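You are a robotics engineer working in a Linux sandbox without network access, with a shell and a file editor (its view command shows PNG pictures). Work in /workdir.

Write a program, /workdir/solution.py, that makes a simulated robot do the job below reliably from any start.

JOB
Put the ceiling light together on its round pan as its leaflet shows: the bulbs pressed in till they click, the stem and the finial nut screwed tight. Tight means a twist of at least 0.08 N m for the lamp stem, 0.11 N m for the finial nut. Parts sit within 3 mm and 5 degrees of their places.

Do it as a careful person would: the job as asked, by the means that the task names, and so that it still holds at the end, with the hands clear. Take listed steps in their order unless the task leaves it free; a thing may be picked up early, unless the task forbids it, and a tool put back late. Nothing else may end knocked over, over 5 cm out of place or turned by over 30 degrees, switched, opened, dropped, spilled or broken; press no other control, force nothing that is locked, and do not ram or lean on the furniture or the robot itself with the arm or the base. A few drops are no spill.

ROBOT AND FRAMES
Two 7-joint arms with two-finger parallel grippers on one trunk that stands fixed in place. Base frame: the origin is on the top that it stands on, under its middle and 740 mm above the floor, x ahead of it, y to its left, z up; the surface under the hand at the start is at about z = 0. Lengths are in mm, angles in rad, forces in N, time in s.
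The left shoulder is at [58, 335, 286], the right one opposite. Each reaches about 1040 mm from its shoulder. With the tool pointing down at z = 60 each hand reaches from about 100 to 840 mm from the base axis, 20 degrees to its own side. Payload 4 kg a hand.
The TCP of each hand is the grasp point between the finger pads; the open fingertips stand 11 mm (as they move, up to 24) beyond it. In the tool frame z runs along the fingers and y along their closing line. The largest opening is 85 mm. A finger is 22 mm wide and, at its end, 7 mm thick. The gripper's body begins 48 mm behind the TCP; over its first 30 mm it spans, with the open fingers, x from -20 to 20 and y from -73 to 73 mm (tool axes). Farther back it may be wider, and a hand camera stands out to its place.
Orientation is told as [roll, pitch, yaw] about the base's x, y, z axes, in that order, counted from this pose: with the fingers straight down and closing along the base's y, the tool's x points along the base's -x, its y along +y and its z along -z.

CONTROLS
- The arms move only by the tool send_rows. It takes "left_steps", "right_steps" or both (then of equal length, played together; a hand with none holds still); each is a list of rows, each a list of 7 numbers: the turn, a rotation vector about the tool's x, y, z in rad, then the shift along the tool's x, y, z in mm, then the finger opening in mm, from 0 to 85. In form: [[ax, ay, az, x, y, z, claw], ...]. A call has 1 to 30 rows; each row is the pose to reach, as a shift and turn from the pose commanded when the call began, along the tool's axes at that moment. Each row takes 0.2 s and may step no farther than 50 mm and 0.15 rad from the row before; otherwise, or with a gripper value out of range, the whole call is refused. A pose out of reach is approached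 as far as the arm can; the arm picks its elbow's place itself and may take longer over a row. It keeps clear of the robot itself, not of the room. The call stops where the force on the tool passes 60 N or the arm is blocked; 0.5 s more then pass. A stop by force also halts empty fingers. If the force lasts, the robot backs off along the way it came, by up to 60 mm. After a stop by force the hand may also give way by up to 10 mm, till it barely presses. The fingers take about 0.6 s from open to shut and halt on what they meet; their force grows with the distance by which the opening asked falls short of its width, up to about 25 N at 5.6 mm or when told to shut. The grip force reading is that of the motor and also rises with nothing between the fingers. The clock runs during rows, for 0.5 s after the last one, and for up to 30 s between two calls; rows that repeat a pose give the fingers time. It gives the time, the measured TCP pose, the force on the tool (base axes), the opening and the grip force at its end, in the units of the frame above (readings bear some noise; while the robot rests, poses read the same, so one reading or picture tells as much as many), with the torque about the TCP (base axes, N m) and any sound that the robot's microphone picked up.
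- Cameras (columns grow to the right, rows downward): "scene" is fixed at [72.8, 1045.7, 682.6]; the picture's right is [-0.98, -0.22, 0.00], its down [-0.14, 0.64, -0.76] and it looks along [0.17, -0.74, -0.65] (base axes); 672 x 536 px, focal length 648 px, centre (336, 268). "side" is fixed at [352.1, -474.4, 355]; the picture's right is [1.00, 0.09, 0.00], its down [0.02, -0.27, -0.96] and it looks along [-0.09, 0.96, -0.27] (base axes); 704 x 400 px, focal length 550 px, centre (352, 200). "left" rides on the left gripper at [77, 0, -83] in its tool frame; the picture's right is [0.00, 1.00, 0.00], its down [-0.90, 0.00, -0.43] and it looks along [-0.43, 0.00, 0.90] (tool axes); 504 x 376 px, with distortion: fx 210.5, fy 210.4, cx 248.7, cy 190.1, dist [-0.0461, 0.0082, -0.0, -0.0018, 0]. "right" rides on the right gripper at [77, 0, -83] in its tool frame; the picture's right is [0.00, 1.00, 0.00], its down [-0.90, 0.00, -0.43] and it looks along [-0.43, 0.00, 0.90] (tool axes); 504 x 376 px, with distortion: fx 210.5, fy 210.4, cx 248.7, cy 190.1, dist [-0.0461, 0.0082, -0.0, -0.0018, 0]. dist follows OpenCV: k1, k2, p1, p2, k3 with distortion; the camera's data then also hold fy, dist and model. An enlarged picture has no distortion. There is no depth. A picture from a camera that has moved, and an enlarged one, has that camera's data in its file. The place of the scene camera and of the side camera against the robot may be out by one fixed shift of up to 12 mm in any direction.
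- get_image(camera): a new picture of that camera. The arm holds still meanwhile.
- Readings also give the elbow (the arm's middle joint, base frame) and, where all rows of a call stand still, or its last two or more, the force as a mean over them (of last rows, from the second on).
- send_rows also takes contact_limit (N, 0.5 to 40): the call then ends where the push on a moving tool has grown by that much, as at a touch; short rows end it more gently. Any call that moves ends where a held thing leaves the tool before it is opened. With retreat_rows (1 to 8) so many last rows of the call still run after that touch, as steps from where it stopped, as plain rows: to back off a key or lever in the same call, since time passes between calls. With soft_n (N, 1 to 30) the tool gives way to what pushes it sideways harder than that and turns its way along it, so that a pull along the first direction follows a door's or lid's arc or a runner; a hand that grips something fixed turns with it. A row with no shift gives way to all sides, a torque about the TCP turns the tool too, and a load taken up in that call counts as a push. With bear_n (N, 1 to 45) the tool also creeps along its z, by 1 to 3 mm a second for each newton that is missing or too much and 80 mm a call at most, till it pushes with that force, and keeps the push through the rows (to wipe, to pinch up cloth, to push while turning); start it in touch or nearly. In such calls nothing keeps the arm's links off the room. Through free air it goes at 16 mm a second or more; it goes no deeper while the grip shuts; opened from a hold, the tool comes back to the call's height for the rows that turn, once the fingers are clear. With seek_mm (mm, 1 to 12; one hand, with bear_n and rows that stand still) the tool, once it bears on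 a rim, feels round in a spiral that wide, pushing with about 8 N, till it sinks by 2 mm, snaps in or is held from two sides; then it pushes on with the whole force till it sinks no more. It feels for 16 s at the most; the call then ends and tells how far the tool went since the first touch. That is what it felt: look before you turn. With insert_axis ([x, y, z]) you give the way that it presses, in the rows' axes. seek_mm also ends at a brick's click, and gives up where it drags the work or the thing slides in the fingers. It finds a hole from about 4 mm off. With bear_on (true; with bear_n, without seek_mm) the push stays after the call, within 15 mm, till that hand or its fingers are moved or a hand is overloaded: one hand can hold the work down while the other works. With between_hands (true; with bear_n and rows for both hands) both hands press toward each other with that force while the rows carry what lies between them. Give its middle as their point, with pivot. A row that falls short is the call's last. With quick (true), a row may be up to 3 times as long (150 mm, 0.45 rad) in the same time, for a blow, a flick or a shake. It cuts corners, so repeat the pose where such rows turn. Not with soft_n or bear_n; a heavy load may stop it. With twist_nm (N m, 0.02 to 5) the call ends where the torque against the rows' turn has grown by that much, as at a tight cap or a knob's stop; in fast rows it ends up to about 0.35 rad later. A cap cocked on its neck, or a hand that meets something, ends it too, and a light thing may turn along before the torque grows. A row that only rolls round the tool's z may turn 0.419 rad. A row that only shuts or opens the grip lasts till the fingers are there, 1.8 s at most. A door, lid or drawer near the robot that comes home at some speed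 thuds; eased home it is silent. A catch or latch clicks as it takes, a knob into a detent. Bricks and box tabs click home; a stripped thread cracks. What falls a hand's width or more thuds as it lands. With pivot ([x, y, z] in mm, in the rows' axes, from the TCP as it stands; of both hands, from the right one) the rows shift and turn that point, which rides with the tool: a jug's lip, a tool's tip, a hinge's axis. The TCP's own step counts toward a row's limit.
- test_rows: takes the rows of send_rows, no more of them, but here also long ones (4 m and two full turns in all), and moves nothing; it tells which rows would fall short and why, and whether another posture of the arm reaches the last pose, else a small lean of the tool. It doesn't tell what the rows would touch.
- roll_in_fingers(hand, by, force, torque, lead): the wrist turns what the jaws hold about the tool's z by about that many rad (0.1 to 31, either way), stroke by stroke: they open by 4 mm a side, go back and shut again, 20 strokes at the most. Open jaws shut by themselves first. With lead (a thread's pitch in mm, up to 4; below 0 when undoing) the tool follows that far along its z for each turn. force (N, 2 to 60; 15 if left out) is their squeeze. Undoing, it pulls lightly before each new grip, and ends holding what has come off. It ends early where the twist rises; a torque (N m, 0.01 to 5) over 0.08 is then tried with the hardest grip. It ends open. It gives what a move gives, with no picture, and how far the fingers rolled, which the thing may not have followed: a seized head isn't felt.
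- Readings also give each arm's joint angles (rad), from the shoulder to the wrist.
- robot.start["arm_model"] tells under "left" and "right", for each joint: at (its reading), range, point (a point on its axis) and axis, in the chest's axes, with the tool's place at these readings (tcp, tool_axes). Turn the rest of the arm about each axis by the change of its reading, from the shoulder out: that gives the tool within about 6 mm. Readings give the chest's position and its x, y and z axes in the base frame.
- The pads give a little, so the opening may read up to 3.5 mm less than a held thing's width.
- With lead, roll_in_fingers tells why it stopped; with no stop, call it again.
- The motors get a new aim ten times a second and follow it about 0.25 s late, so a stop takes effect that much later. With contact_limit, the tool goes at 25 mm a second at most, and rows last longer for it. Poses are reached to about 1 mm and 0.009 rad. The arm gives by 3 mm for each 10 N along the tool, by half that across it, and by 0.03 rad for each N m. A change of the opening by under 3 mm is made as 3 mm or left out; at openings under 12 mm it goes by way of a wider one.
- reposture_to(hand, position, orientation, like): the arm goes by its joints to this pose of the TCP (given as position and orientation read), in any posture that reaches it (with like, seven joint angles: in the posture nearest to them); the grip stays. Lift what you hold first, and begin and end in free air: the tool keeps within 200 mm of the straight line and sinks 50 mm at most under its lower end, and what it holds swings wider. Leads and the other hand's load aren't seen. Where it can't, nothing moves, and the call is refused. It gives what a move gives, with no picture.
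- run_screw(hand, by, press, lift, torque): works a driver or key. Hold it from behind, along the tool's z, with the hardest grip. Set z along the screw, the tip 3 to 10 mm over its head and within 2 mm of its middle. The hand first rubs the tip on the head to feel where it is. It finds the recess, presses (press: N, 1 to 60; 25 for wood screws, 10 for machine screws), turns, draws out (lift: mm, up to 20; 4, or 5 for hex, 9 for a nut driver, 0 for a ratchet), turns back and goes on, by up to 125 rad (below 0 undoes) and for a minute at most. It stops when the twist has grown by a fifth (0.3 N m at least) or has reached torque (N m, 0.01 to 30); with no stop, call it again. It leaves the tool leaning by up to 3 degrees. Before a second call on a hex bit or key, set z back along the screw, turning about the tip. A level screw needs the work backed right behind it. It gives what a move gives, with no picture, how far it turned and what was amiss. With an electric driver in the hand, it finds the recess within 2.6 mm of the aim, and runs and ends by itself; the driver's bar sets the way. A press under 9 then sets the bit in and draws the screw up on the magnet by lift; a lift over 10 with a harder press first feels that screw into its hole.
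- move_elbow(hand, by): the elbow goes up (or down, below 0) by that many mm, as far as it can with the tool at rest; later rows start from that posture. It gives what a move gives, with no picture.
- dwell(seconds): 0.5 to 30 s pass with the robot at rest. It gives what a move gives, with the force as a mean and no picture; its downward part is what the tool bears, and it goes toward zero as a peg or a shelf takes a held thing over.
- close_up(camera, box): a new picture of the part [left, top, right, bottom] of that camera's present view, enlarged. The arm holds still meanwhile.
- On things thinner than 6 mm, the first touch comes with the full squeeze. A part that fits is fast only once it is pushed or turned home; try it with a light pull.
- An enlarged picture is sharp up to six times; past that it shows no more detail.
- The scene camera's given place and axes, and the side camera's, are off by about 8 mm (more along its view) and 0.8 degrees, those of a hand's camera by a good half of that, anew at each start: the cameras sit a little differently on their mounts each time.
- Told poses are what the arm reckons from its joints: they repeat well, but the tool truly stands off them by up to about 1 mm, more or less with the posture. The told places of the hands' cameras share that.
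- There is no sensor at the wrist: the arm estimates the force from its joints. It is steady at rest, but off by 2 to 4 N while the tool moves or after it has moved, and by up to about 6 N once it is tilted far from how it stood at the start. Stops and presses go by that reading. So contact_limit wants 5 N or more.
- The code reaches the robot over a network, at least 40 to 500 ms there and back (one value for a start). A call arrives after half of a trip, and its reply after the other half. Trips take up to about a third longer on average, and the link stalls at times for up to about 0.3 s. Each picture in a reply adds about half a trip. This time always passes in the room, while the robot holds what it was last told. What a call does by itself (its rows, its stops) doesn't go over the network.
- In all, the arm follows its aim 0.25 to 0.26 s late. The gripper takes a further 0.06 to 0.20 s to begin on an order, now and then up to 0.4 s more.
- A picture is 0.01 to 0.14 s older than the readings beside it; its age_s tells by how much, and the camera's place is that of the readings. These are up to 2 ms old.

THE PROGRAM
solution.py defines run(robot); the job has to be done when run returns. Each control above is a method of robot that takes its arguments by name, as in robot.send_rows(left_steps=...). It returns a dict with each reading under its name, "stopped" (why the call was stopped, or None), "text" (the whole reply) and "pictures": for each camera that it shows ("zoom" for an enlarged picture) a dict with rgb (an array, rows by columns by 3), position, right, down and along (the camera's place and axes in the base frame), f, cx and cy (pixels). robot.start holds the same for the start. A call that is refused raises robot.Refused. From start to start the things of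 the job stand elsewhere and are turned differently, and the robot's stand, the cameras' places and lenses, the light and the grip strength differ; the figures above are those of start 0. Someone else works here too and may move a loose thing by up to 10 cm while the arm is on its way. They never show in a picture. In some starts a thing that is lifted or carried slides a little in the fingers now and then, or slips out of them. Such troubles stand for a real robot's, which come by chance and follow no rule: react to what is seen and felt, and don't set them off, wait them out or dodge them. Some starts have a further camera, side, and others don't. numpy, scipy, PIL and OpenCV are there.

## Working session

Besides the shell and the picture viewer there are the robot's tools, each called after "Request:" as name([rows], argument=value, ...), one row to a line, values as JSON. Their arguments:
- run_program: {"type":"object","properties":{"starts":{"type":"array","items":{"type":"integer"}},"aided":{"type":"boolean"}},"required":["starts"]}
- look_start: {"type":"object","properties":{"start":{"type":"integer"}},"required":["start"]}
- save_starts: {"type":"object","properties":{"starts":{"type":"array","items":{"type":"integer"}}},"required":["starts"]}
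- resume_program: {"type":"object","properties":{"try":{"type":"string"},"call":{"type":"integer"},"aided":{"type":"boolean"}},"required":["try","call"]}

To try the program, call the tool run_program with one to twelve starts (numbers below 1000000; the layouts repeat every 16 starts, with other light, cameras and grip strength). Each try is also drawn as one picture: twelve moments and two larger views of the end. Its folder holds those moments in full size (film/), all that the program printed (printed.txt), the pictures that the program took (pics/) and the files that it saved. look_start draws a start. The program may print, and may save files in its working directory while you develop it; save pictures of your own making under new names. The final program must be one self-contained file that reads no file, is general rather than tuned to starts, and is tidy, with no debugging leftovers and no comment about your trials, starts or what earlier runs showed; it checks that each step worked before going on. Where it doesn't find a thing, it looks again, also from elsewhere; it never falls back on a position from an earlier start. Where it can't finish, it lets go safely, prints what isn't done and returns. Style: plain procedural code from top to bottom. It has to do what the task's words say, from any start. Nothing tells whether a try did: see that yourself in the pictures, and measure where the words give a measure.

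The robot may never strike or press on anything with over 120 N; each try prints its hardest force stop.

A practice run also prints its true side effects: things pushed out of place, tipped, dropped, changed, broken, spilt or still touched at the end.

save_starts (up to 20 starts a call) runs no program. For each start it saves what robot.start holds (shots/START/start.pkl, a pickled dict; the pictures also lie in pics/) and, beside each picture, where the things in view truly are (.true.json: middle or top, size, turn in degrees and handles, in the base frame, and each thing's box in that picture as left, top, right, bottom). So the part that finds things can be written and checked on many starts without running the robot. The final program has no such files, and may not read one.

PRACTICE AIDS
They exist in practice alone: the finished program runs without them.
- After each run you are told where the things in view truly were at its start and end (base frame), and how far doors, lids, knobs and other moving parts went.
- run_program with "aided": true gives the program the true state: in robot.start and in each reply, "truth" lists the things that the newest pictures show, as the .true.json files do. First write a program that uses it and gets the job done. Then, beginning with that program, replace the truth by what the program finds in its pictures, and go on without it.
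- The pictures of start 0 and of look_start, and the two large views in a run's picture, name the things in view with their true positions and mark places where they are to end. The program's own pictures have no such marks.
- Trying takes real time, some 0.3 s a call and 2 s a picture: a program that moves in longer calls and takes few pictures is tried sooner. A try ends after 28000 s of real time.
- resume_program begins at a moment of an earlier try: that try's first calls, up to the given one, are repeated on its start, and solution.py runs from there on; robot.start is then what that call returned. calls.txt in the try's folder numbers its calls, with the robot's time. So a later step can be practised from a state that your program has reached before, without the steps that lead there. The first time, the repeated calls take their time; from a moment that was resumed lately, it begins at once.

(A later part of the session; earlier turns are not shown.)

Request:
run_program(starts=[16,17,18,19,20,21,22,23], aided=true)

```text
start 16: the program ran to its end; ended at 77 s after 57 calls; force stops 0; side effects: none; picture: runs/019_start16/film.png
truly, at the start (base frame, mm): lamp pan middle [238.0, 349.0, 15.0], turned -97.0 degrees; reflector middle [143.0, 122.0, 20.0], turned 164.0 degrees; dome shade middle [174.0, 603.0, 59.0], turned 10.0 degrees; trim ring middle [421.0, 505.0, 4.0], turned -91.0 degrees; light bulb middle [417.0, 504.0, 19.0], turned 83.0 degrees; light bulb middle [521.0, 134.0, 11.0], turned -31.0 degrees; light bulb middle [296.0, 121.0, 11.0], turned -180.0 degrees; lamp stem middle [419.0, 375.0, 68.0], turned -105.0 degrees; finial nut middle [480.0, 285.0, 13.0], turned 6.0 degrees; sign post middle [355.0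, -20.0, 47.0], turned -90.0 degrees; zero tile middle [359.0, -108.0, 38.0], turned -90.0 degrees; leaflet middle [613.0, 403.0, 133.0], turned -89.0 degrees; stem block middle [419.0, 375.0, 13.0], turned -105.0 degrees; ball cap middle [270.0, -25.0, 18.0], turned -90.0 degrees; nine tile middle [359.0, -160.0, 38.0], turned -90.0 degrees; five tile middle [359.0, -212.0, 38.0], turned -90.0 degrees
truly, at the end (base frame, mm): lamp pan middle [238.0, 349.0, 15.0], turned -97.0 degrees; reflector middle [143.0, 122.0, 20.0], turned 164.0 degrees; dome shade middle [174.0, 603.0, 59.0], turned 10.0 degrees; trim ring middle [421.0, 505.0, 4.0], turned -91.0 degrees; light bulb middle [417.0, 504.0, 19.0], turned 83.0 degrees; light bulb middle [521.0, 134.0, 11.0], turned -31.0 degrees; light bulb middle [296.0, 121.0, 11.0], turned -180.0 degrees; lamp stem middle [419.0, 375.0, 68.0], turned -105.0 degrees; finial nut middle [480.0, 285.0, 13.0], turned 6.0 degrees; six tile middle [359.0, -472.0, 38.0], turned -90.0 degrees; three tile middle [359.0, -420.0, 38.0], turned -90.0 degrees; zero tile middle [359.0, -368.0, 38.0], turned -90.0 degrees; stem block middle [419.0, 375.0, 13.0], turned -105.0 degrees; two tile middle [359.0, -316.0, 38.0], turned -90.0 degrees; leaflet middle [613.0, 403.0, 133.0], turned -89.0 degrees

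start 17: the program ran to its end; ended at 84 s after 57 calls; force stops 0; side effects: none; picture: runs/019_start17/film.png
truly, at the start (base frame, mm): lamp pan middle [290.0, 113.0, 15.0], turned -88.0 degrees; reflector middle [216.0, -137.0, 20.0], turned 134.0 degrees; dome shade middle [321.0, 357.0, 59.0], turned 14.0 degrees; trim ring middle [442.0, 202.0, 4.0], turned -64.0 degrees; light bulb middle [391.0, 167.0, 11.0], turned 13.0 degrees; light bulb middle [542.0, -161.0, 11.0], turned -30.0 degrees; light bulb middle [473.0, 12.0, 11.0], turned 105.0 degrees; lamp stem middle [464.0, 70.0, 68.0], turned -86.0 degrees; finial nut middle [469.0, 397.0, 13.0], turned 142.0 degrees; stem block middle [464.0, 70.0, 13.0], turned -86.0 degrees; bulb block middle [420.0, -90.0, 9.0], turned -90.0 degrees; leaflet middle [619.0, 110.0, 133.0], turned -90.0 degrees; sign post middle [355.0, -320.0, 47.0], turned -90.0 degrees
truly, at the end (base frame, mm): lamp pan middle [290.0, 113.0, 15.0], turned -88.0 degrees; reflector middle [216.0, -137.0, 20.0], turned 134.0 degrees; dome shade middle [321.0, 357.0, 59.0], turned 14.0 degrees; trim ring middle [442.0, 202.0, 4.0], turned -64.0 degrees; light bulb middle [391.0, 167.0, 11.0], turned 13.0 degrees; light bulb middle [542.0, -161.0, 11.0], turned -30.0 degrees; light bulb middle [473.0, 12.0, 11.0], turned 105.0 degrees; lamp stem middle [464.0, 70.0, 68.0], turned -86.0 degrees; finial nut middle [469.0, 397.0, 13.0], turned 142.0 degrees; two tile middle [360.0, -616.0, 38.0], turned -90.0 degrees; zero tile middle [360.0, -668.0, 38.0], turned -90.0 degrees; dollar tile middle [360.0, -564.0, 38.0], turned -90.0 degrees; three tile middle [360.0, -720.0, 38.0], turned -90.0 degrees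; five tile middle [359.0, -512.0, 38.0], turned -90.0 degrees; sign plinth middle [250.0, -590.0, 19.0], turned -90.0 degrees; tile rack middle [360.0, -590.0, 8.0], turned -90.0 degrees

start 18: the program ran to its end; ended at 98 s after 58 calls; force stops 0; side effects: none; picture: runs/019_start18/film.png
truly, at the start (base frame, mm): lamp pan middle [227.0, 103.0, 15.0], turned 10.0 degrees; reflector middle [209.0, -188.0, 20.0], turned 179.0 degrees; dome shade middle [276.0, 356.0, 59.0], turned 154.0 degrees; trim ring middle [430.0, 360.0, 4.0], turned 88.0 degrees; light bulb middle [413.0, -280.0, 11.0], turned 81.0 degrees; light bulb middle [508.0, -245.0, 11.0], turned 19.0 degrees; light bulb middle [430.0, -220.0, 11.0], turned 137.0 degrees; lamp stem middle [442.0, 30.0, 68.0], turned -94.0 degrees; finial nut middle [410.0, 125.0, 13.0], turned -22.0 degrees; bulb block middle [420.0, -90.0, 9.0], turned -90.0 degrees; leaflet middle [619.0, 110.0, 133.0], turned -90.0 degrees; sign post middle [355.0, -320.0, 47.0], turned -90.0 degrees; stem block middle [442.0, 30.0, 13.0], turned -94.0 degrees; zero tile middle [359.0, -408.0, 38.0], turned -90.0 degrees; ball cap middle [270.0, -325.0, 18.0], turned -90.0 degrees; nine tile middle [359.0, -460.0, 38.0], turned -90.0 degrees
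truly, at the end (base frame, mm): lamp pan middle [227.0, 103.0, 15.0], turned 10.0 degrees; reflector middle [209.0, -188.0, 20.0], turned 179.0 degrees; dome shade middle [276.0, 356.0, 59.0], turned 154.0 degrees; trim ring middle [430.0, 360.0, 4.0], turned 88.0 degrees; light bulb middle [413.0, -280.0, 11.0], turned 81.0 degrees; light bulb middle [508.0, -245.0, 11.0], turned 19.0 degrees; light bulb middle [430.0, -220.0, 11.0], turned 137.0 degrees; lamp stem middle [442.0, 30.0, 68.0], turned -94.0 degrees; finial nut middle [410.0, 125.0, 13.0], turned -22.0 degrees; two tile middle [360.0, -616.0, 38.0], turned -90.0 degrees; zero tile middle [360.0, -668.0, 38.0], turned -90.0 degrees; dollar tile middle [360.0, -564.0, 38.0], turned -90.0 degrees; three tile middle [360.0, -720.0, 38.0], turned -90.0 degrees; five tile middle [359.0, -512.0, 38.0], turned -90.0 degrees; sign plinth middle [250.0, -590.0, 19.0], turned -90.0 degrees; tile rack middle [360.0, -590.0, 8.0], turned -90.0 degrees

start 19: the program crashed; ended at 70 s after 36 calls; force stops 0; side effects: none; picture: runs/019_start19/film.png
truly, at the start (base frame, mm): lamp pan middle [305.0, 10.0, 15.0], turned -90.0 degrees; reflector middle [247.0, -223.0, 20.0], turned -16.0 degrees; dome shade middle [384.0, 291.0, 59.0], turned -177.0 degrees; trim ring middle [477.0, 119.0, 4.0], turned -113.0 degrees; light bulb middle [465.0, -106.0, 11.0], turned 38.0 degrees; light bulb middle [382.0, -358.0, 11.0], turned -110.0 degrees; light bulb middle [368.0, -152.0, 11.0], turned 169.0 degrees; lamp stem middle [473.0, 1.0, 68.0], turned -97.0 degrees; finial nut middle [395.0, 148.0, 13.0], turned 59.0 degrees; leaflet middle [616.0, -1.0, 133.0], turned -90.0 degrees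; bulb block middle [420.0, -190.0, 9.0], turned -90.0 degrees; stem block middle [473.0, 1.0, 13.0], turned -97.0 degrees; sign post middle [355.0, -420.0, 47.0], turned -90.0 degrees
truly, at the end (base frame, mm): lamp pan middle [305.0, 10.0, 15.0], turned -90.0 degrees; reflector middle [247.0, -223.0, 20.0], turned -16.0 degrees; dome shade middle [384.0, 291.0, 59.0], turned -177.0 degrees; trim ring middle [477.0, 119.0, 4.0], turned -113.0 degrees; light bulb middle [465.0, -106.0, 11.0], turned 38.0 degrees; light bulb middle [382.0, -358.0, 11.0], turned -110.0 degrees; light bulb middle [368.0, -152.0, 11.0], turned 169.0 degrees; lamp stem middle [473.0, 1.0, 68.0], turned -97.0 degrees; finial nut middle [395.0, 148.0, 13.0], turned 59.0 degrees; five tile middle [359.0, -612.0, 38.0], turned -90.0 degrees; dollar tile middle [359.0, -664.0, 38.0], turned -90.0 degrees; nine tile middle [359.0, -560.0, 38.0], turned -90.0 degrees; two tile middle [359.0, -716.0, 38.0], turned -90.0 degrees; zero tile middle [359.0, -508.0, 38.0], turned -90.0 degrees; sign plinth middle [250.0, -690.0, 19.0], turned -90.0 degrees; zero tile middle [359.0, -768.0, 38.0], turned -90.0 degrees
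Traceback (most recent call last):
  File "solution.py", line 573, in run
    go(robot, h, pointing_down(vec(x, y, 300), 0.0), 300)
    ~~^^^^^^^^^^^^^^^^^^^^^^^^^^^^^^^^^^^^^^^^^^^^^^^^^^^
  File "solution.py", line 535, in go
    move(robot, h, a, *across(h, a, b), pose)
    ~~~~^^^^^^^^^^^^^^^^^^^^^^^^^^^^^^^^^^^^^
  File "solution.py", line 198, in move
    raise Trouble(f"the {hand} arm stopped on its way: {stopped}")
<run_path>.Trouble: the left arm stopped on its way: row 6 (row 6: joint 1 at its end (1 is at the shoulder); short by 28.0 mm and 0.0 rad)

start 20: the program ran to its end; ended at 94 s after 57 calls; force stops 0; side effects: none; picture: runs/019_start20/film.png
truly, at the start (base frame, mm): lamp pan middle [277.0, 494.0, 15.0], turned -89.0 degrees; reflector middle [201.0, 301.0, 20.0], turned 87.0 degrees; dome shade middle [343.0, 776.0, 59.0], turned 92.0 degrees; trim ring middle [479.0, 582.0, 4.0], turned -105.0 degrees; light bulb middle [484.0, 300.0, 11.0], turned -17.0 degrees; light bulb middle [469.0, 402.0, 11.0], turned 63.0 degrees; light bulb middle [326.0, 299.0, 10.0], turned 175.0 degrees; lamp stem middle [439.0, 480.0, 68.0], turned -81.0 degrees; finial nut middle [411.0, 645.0, 13.0], turned 124.0 degrees; sign post middle [355.0, 80.0, 47.0], turned -90.0 degrees; zero tile middle [359.0, -8.0, 38.0], turned -90.0 degrees; nine tile middle [359.0, -60.0, 38.0], turned -90.0 degrees; ball cap middle [270.0, 75.0, 18.0], turned -90.0 degrees; five tile middle [359.0, -112.0, 38.0], turned -90.0 degrees; dollar tile middle [359.0, -164.0, 38.0], turned -90.0 degrees; leaflet middle [619.0, 510.0, 133.0], turned -90.0 degrees
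truly, at the end (base frame, mm): lamp pan middle [277.0, 494.0, 15.0], turned -89.0 degrees; reflector middle [201.0, 301.0, 20.0], turned 87.0 degrees; dome shade middle [343.0, 776.0, 59.0], turned 92.0 degrees; trim ring middle [479.0, 582.0, 4.0], turned -105.0 degrees; light bulb middle [484.0, 300.0, 11.0], turned -17.0 degrees; light bulb middle [469.0, 402.0, 11.0], turned 63.0 degrees; light bulb middle [326.0, 299.0, 10.0], turned 175.0 degrees; lamp stem middle [439.0, 480.0, 68.0], turned -81.0 degrees; finial nut middle [411.0, 645.0, 13.0], turned 124.0 degrees; stem block middle [439.0, 480.0, 13.0], turned -81.0 degrees; six tile middle [359.0, -372.0, 38.0], turned -90.0 degrees; leaflet middle [619.0, 510.0, 133.0], turned -90.0 degrees; three tile middle [359.0, -320.0, 38.0], turned -90.0 degrees

start 21: the program ran to its end; ended at 75 s after 57 calls; force stops 0; side effects: none; picture: runs/019_start21/film.png
truly, at the start (base frame, mm): lamp pan middle [275.0, 439.0, 15.0], turned -93.0 degrees; reflector middle [197.0, 197.0, 20.0], turned 98.0 degrees; dome shade middle [258.0, 726.0, 59.0], turned -6.0 degrees; trim ring middle [337.0, 250.0, 4.0], turned -26.0 degrees; light bulb middle [462.0, 363.0, 11.0], turned 102.0 degrees; light bulb middle [414.0, 73.0, 11.0], turned 18.0 degrees; light bulb middle [469.0, 308.0, 11.0], turned 152.0 degrees; lamp stem middle [433.0, 425.0, 68.0], turned -100.0 degrees; finial nut middle [426.0, 756.0, 13.0], turned 57.0 degrees; sign post middle [355.0, 30.0, 47.0], turned -90.0 degrees; zero tile middle [359.0, -58.0, 38.0], turned -90.0 degrees; nine tile middle [359.0, -110.0, 38.0], turned -90.0 degrees; ball cap middle [270.0, 25.0, 18.0], turned -90.0 degrees; five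 tile middle [359.0, -162.0, 38.0], turned -90.0 degrees; stem block middle [433.0, 425.0, 13.0], turned -100.0 degrees; leaflet middle [613.0, 456.0, 133.0], turned -92.0 degrees
truly, at the end (base frame, mm): lamp pan middle [275.0, 439.0, 15.0], turned -93.0 degrees; reflector middle [197.0, 197.0, 20.0], turned 98.0 degrees; dome shade middle [258.0, 726.0, 59.0], turned -6.0 degrees; trim ring middle [337.0, 250.0, 4.0], turned -26.0 degrees; light bulb middle [462.0, 363.0, 11.0], turned 102.0 degrees; light bulb middle [414.0, 73.0, 11.0], turned 18.0 degrees; light bulb middle [469.0, 308.0, 11.0], turned 152.0 degrees; lamp stem middle [433.0, 425.0, 68.0], turned -100.0 degrees; finial nut middle [426.0, 756.0, 13.0], turned 57.0 degrees; six tile middle [359.0, -422.0, 38.0], turned -90.0 degrees; three tile middle [359.0, -370.0, 38.0], turned -90.0 degrees; stem block middle [433.0, 425.0, 13.0], turned -100.0 degrees; zero tile middle [359.0, -318.0, 38.0], turned -90.0 degrees; leaflet middle [613.0, 456.0, 133.0], turned -92.0 degrees

start 22: the program crashed; ended at 76 s after 36 calls; force stops 0; side effects: none; picture: runs/019_start22/film.png
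truly, at the start (base frame, mm): lamp pan middle [305.0, 10.0, 15.0], turned -90.0 degrees; reflector middle [252.0, -265.0, 20.0], turned -73.0 degrees; dome shade middle [345.0, 254.0, 59.0], turned -137.0 degrees; trim ring middle [143.0, -60.0, 4.0], turned 6.0 degrees; light bulb middle [466.0, -211.0, 11.0], turned -19.0 degrees; light bulb middle [150.0, -52.0, 19.0], turned -86.0 degrees; light bulb middle [499.0, -123.0, 10.0], turned 40.0 degrees; lamp stem middle [472.0, -16.0, 68.0], turned -108.0 degrees; finial nut middle [464.0, 51.0, 13.0], turned 96.0 degrees; bulb block middle [420.0, -190.0, 9.0], turned -90.0 degrees; leaflet middle [619.0, 10.0, 133.0], turned -90.0 degrees; sign post middle [355.0, -420.0, 47.0], turned -90.0 degrees; stem block middle [472.0, -16.0, 13.0], turned -108.0 degrees; ball cap middle [270.0, -425.0, 18.0], turned -90.0 degrees; zero tile middle [359.0, -508.0, 38.0], turned -90.0 degrees; nine tile middle [359.0, -560.0, 38.0], turned -90.0 degrees
truly, at the end (base frame, mm): lamp pan middle [305.0, 10.0, 15.0], turned -90.0 degrees; reflector middle [252.0, -265.0, 20.0], turned -73.0 degrees; dome shade middle [345.0, 254.0, 59.0], turned -137.0 degrees; trim ring middle [143.0, -60.0, 4.0], turned 6.0 degrees; light bulb middle [466.0, -211.0, 11.0], turned -19.0 degrees; light bulb middle [150.0, -52.0, 19.0], turned -86.0 degrees; light bulb middle [499.0, -123.0, 10.0], turned 40.0 degrees; lamp stem middle [472.0, -16.0, 68.0], turned -108.0 degrees; finial nut middle [464.0, 51.0, 13.0], turned 96.0 degrees; five tile middle [359.0, -612.0, 38.0], turned -90.0 degrees; dollar tile middle [359.0, -664.0, 38.0], turned -90.0 degrees; nine tile middle [359.0, -560.0, 38.0], turned -90.0 degrees; two tile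 middle [359.0, -716.0, 38.0], turned -90.0 degrees; zero tile middle [359.0, -508.0, 38.0], turned -90.0 degrees; sign plinth middle [250.0, -690.0, 19.0], turned -90.0 degrees; zero tile middle [359.0, -768.0, 38.0], turned -90.0 degrees
Traceback (most recent call last):
  File "solution.py", line 573, in run
    go(robot, h, pointing_down(vec(x, y, 300), 0.0), 300)
    ~~^^^^^^^^^^^^^^^^^^^^^^^^^^^^^^^^^^^^^^^^^^^^^^^^^^^
  File "solution.py", line 535, in go
    move(robot, h, a, *across(h, a, b), pose)
    ~~~~^^^^^^^^^^^^^^^^^^^^^^^^^^^^^^^^^^^^^
  File "solution.py", line 198, in move
    raise Trouble(f"the {hand} arm stopped on its way: {stopped}")
<run_path>.Trouble: the left arm stopped on its way: row 6 (row 6: joint 1 at its end (1 is at the shoulder); short by 28.0 mm and 0.0 rad)

start 23: the program ran to its end; ended at 94 s after 57 calls; force stops 0; side effects: none; picture: runs/019_start23/film.png
truly, at the start (base frame, mm): lamp pan middle [286.0, 137.0, 15.0], turned -92.0 degrees; reflector middle [267.0, -174.0, 20.0], turned -96.0 degrees; dome shade middle [263.0, 366.0, 59.0], turned -11.0 degrees; trim ring middle [446.0, 150.0, 4.0], turned 66.0 degrees; light bulb middle [521.0, -158.0, 11.0], turned 57.0 degrees; light bulb middle [357.0, -47.0, 11.0], turned -174.0 degrees; light bulb middle [101.0, 80.0, 11.0], turned 90.0 degrees; lamp stem middle [469.0, 38.0, 68.0], turned -81.0 degrees; finial nut middle [429.0, 311.0, 13.0], turned -30.0 degrees; stem block middle [469.0, 38.0, 13.0], turned -81.0 degrees; bulb block middle [420.0, -90.0, 9.0], turned -90.0 degrees; leaflet middle [611.0, 132.0, 133.0], turned -89.0 degrees; sign post middle [355.0, -320.0, 47.0], turned -90.0 degrees; ball cap middle [270.0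, -325.0, 18.0], turned -90.0 degrees
truly, at the end (base frame, mm): lamp pan middle [286.0, 137.0, 15.0], turned -92.0 degrees; reflector middle [267.0, -174.0, 20.0], turned -96.0 degrees; dome shade middle [263.0, 366.0, 59.0], turned -11.0 degrees; trim ring middle [446.0, 150.0, 4.0], turned 66.0 degrees; light bulb middle [521.0, -158.0, 11.0], turned 57.0 degrees; light bulb middle [357.0, -47.0, 11.0], turned -174.0 degrees; light bulb middle [101.0, 80.0, 11.0], turned 90.0 degrees; lamp stem middle [469.0, 38.0, 68.0], turned -81.0 degrees; finial nut middle [429.0, 311.0, 13.0], turned -30.0 degrees; two tile middle [360.0, -616.0, 38.0], turned -90.0 degrees; zero tile middle [360.0, -668.0, 38.0], turned -90.0 degrees; dollar tile middle [360.0, -564.0, 38.0], turned -90.0 degrees; three tile middle [360.0, -720.0, 38.0], turned -90.0 degrees; five tile middle [359.0, -512.0, 38.0], turned -90.0 degrees; sign plinth middle [250.0, -590.0, 19.0], turned -90.0 degrees; tile rack middle [360.0, -590.0, 8.0], turned -90.0 degrees
```

```bash
cd /workdir; ls runs | tail -8; grep -h "out of reach\|False\|stopped\|leant" runs/019_*/log.txt | cut -c1-250
```

```text
019_start16
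019_start17
019_start18
019_start19
019_start20
019_start21
019_start22
019_start23
   70.3 play l [481.0, 586.7, 300.8] [-0.004, 0.002, -3.124] w 85.1 g 0.0 F [0.3, 1.0, 0.7] Tz 0.01 q [-1.5, 1.3, -0.9, 1.8, 1.3] el 539  {'left hand out of reach, approached as far as the arm can': 'row 6 (row 6: joint 1 at its end (1 is at the shou
   75.4 play l [481.0, 586.3, 300.1] [-0.007, 0.002, -3.122] w 85.1 g 0.0 F [-3.0, -1.2, 0.0] Tz -0.06 q [-1.5, 1.3, -0.9, 1.8, 1.3] el 541  {'left hand out of reach, approached as far as the arm can': 'row 6 (row 6: joint 1 at its end (1 is at the s
```

```bash
cd /workdir && ls && wc -l src/*.py exp/*.py dev/*.py && cat src/a_head.py src/b_motion.py
```

```text
build.py
dev
exp
pics
runs
shots
solution.py
src
start0
view
   25 src/a_head.py
  180 src/b_motion.py
  143 src/c_vision.py
   42 src/d_calib.py
  114 src/e_parts.py
   56 exp/base.py
   64 exp/dbg.py
   27 exp/e10.py
   15 exp/e11.py
   38 exp/e12.py
   40 exp/e13.py
    9 exp/e14.py
   40 exp/e2.py
   16 exp/e3.py
   11 exp/e4.py
   19 exp/e5.py
   37 exp/e6.py
   39 exp/e7.py
   26 exp/e8.py
   18 exp/e9.py
   57 dev/bulbdims.py
   47 dev/cal1.py
   42 dev/cal2.py
   21 dev/cal3.py
   34 dev/cal4.py
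   24 dev/dims.py
   25 dev/env.py
   11 dev/mont.py
   20 dev/overview.py
   11 dev/t.py
   51 dev/vis.py
 1302 total
"""Puts the ceiling light together: reflector, three bulbs, stem, dome shade, trim ring, finial nut."""
import cv2
import numpy as np
from scipy import ndimage as ndi
from scipy.optimize import least_squares
from scipy.spatial.transform import Rotation

HANDS = ("left", "right")
OTHER = {"left": "right", "right": "left"}
SIDE = {"left": 1.0, "right": -1.0}
EX, EY, EZ = np.eye(3)
DOWN = np.diag([-1.0, 1.0, -1.0])
WRIST = 309.5
CAMERA = np.array([[0, -0.9027, -0.4303, 77], [1, 0, 0, 0], [0, -0.4303, 0.9027, -83], [0, 0, 0, 1]])

NOW = {}      # the newest readings
AIM = {}      # hand -> pose last commanded
CLAW = {}     # hand -> opening last commanded
MOUNT = {}    # hand -> its camera's measured pose in the tool frame
LENS = {}     # hand -> its camera's picture size, centre and focal length


class Trouble(Exception):
    """A step went wrong."""


# ---------------------------------------------------------------- geometry

def vec(*values):
    return np.array(values, float)


def norm(v):
    return np.linalg.norm(v, axis=-1)


def unit(v):
    return v / np.maximum(norm(v), 1e-9)[..., None]


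def wrap(angle, period=2 * np.pi):
    return (angle + period / 2) % period - period / 2


def heading(v):
    return np.arctan2(v[1], v[0])


def level(angle):
    return vec(np.cos(angle), np.sin(angle), 0)


def turn(rotvec):
    return Rotation.from_rotvec(rotvec).as_matrix()


def rotvec(matrix):
    return Rotation.from_matrix(matrix).as_rotvec()


def swing(a, b):
    """The shortest rotation vector that takes direction a to direction b."""
    axis = np.cross(a, b)
    return unit(axis) * np.arctan2(norm(axis), a @ b)


def frame(origin, axes=np.eye(3)):
    pose = np.eye(4)
    pose[:3, :3], pose[:3, 3] = axes, origin
    return pose


def apply(pose, points):
    return points @ pose[:3, :3].T + pose[:3, 3]


def inverse(pose):
    return np.linalg.inv(pose)


def shifted(pose, shift):
    return frame(pose[:3, 3] + shift, pose[:3, :3])


def backed(pose, distance):
    return shifted(pose, -distance * pose[:3, 2])


def at_height(pose, z):
    return shifted(pose, EZ * (z - pose[2, 3]))


def pointing_down(position, side, lean=0.0):
    """Tool pose with the camera on the given side (a heading); lean tips the wrist toward that side."""
    return frame(position, turn(EZ * (side + np.pi)) @ DOWN @ turn(-EY * lean))


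# ---------------------------------------------------------------- moving the arms

def shoulder(hand):
    return vec(60, 330 * SIDE[hand], 286)


def told(hand):
    axes = Rotation.from_euler("xyz", NOW[hand + "_orientation"]).as_matrix() @ DOWN
    return frame(NOW[hand + "_position"], axes)


def opening(hand):
    return NOW[hand + "_width"]


def force(hand):
    return vec(*NOW[hand + "_ft_force"])


def take_readings(reply):
    NOW.clear()
    NOW.update(reply)
    return reply


def lean_and_twist(hand, pose):
    """The tool's lean from plumb, and its turn from where the camera faces away from the shoulder."""
    lean = swing(-EZ, pose[:3, 2])
    side = heading(turn(-lean) @ pose[:3, 0])
    return lean, wrap(side - heading(pose[:3, 3] - shoulder(hand)))


def ease(hand, pose):
    """How far the arm is from its limits at the pose: 1 is ample, under 0 is out of reach."""
    wrist = pose[:3, 3] - WRIST * pose[:3, 2] - shoulder(hand)
    span = norm(wrist)
    if not 246 < span < 727:
        return -1.0
    sideways = unit(np.cross(EZ, wrist))
    elbow = 421 * turn(-sideways * np.arccos((421 ** 2 + span ** 2 - 314 ** 2) / (2 * 421 * span))) @ unit(wrist)
    forearm = unit(wrist - elbow)
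    hinge = np.cross(forearm, pose[:3, 2])
    swivel = np.arccos(np.clip(unit(hinge) @ sideways, -1, 1))
    bend = np.arctan2(norm(hinge), forearm @ pose[:3, 2])
    roll = np.arctan2(hinge @ pose[:3, 0], -hinge @ pose[:3, 1])
    twist = lean_and_twist(hand, pose)[1]
    return min(1.0, (span - 246) / 30, (727 - span) / 30, (2.0 - swivel) / 0.6, (bend - 0.15) / 0.3, (1.95 - bend) / 0.3,
               (2.9 - max(abs(roll), abs(twist), abs(roll - twist))) / 0.6)


def straight(a, b, step=45.0):
    """Poses from a to b, one row apart."""
    shift, spin = b[:3, 3] - a[:3, 3], rotvec(b[:3, :3] @ a[:3, :3].T)
    count = int(max(1, np.ceil(norm(shift) / step), np.ceil(norm(spin) / 0.14)))
    return [frame(a[:3, 3] + shift * k / count, turn(spin * k / count) @ a[:3, :3]) for k in range(1, count + 1)]


def across(hand, a, b):
    """Poses from a to b that keep off the robot's columns and turn the way the wrist can."""
    (lean_a, twist_a), (lean_b, twist_b) = lean_and_twist(hand, a), lean_and_twist(hand, b)
    count = int(2 + max(norm(b[:3, 3] - a[:3, 3]) / 40, (abs(twist_b - twist_a) + norm(lean_b - lean_a)) / 0.13))
    poses = []
    for s in np.arange(1, count + 1) / count:
        position = a[:3, 3] + s * (b[:3, 3] - a[:3, 3])
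        for column in (shoulder(hand)[:2], np.zeros(2)):
            ends = [min(260, norm(end[:2, 3] - column)) for end in (a, b)]
            room = min(260, ends[0] + 400 * s, ends[1] + 400 * (1 - s))
            position[:2] = column + unit(position[:2] - column) * max(room, norm(position[:2] - column))
        side = heading(position - shoulder(hand)) + twist_a + s * (twist_b - twist_a)
        poses.append(frame(position, turn(lean_a + s * (lean_b - lean_a)) @ pointing_down(position, side)[:3, :3]))
    return poses


def rows_for(hand, poses):
    steps = [inverse(AIM[hand]) @ pose for pose in poses]
    return [[*map(float, rotvec(step[:3, :3])), *map(float, step[:3, 3]), float(CLAW[hand])] for step in steps]


def play(robot, hand, poses, **options):
    """Runs the hand through the poses; returns why it stopped early, or None."""
    fine = [AIM[hand]]
    for pose in poses:
        fine += straight(fine[-1], pose, 49.0)
    for first in range(1, len(fine), 30):
        part = fine[first:first + 30]
        reply = take_readings(robot.send_rows(**{hand + "_steps": rows_for(hand, part)}, **options))
        short = next((key for key in reply if "out of reach" in key), None)
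        off = inverse(part[-1]) @ told(hand)
        AIM[hand] = part[-1] if norm(off[:3, 3]) < 1.6 and norm(rotvec(off[:3, :3])) < 0.014 else told(hand)
        if reply["stopped"]:
            AIM[hand] = told(hand)
        if reply["stopped"] or short:
            return reply["stopped"] or reply[short]
    return None


def move(robot, hand, *poses):
    """A move through free air."""
    stopped = play(robot, hand, poses)
    if stopped:
        raise Trouble(f"the {hand} arm stopped on its way: {stopped}")


def set_claw(robot, hand, width):
    CLAW[hand] = width
    play(robot, hand, [AIM[hand]] * 2)
    return opening(hand)
```

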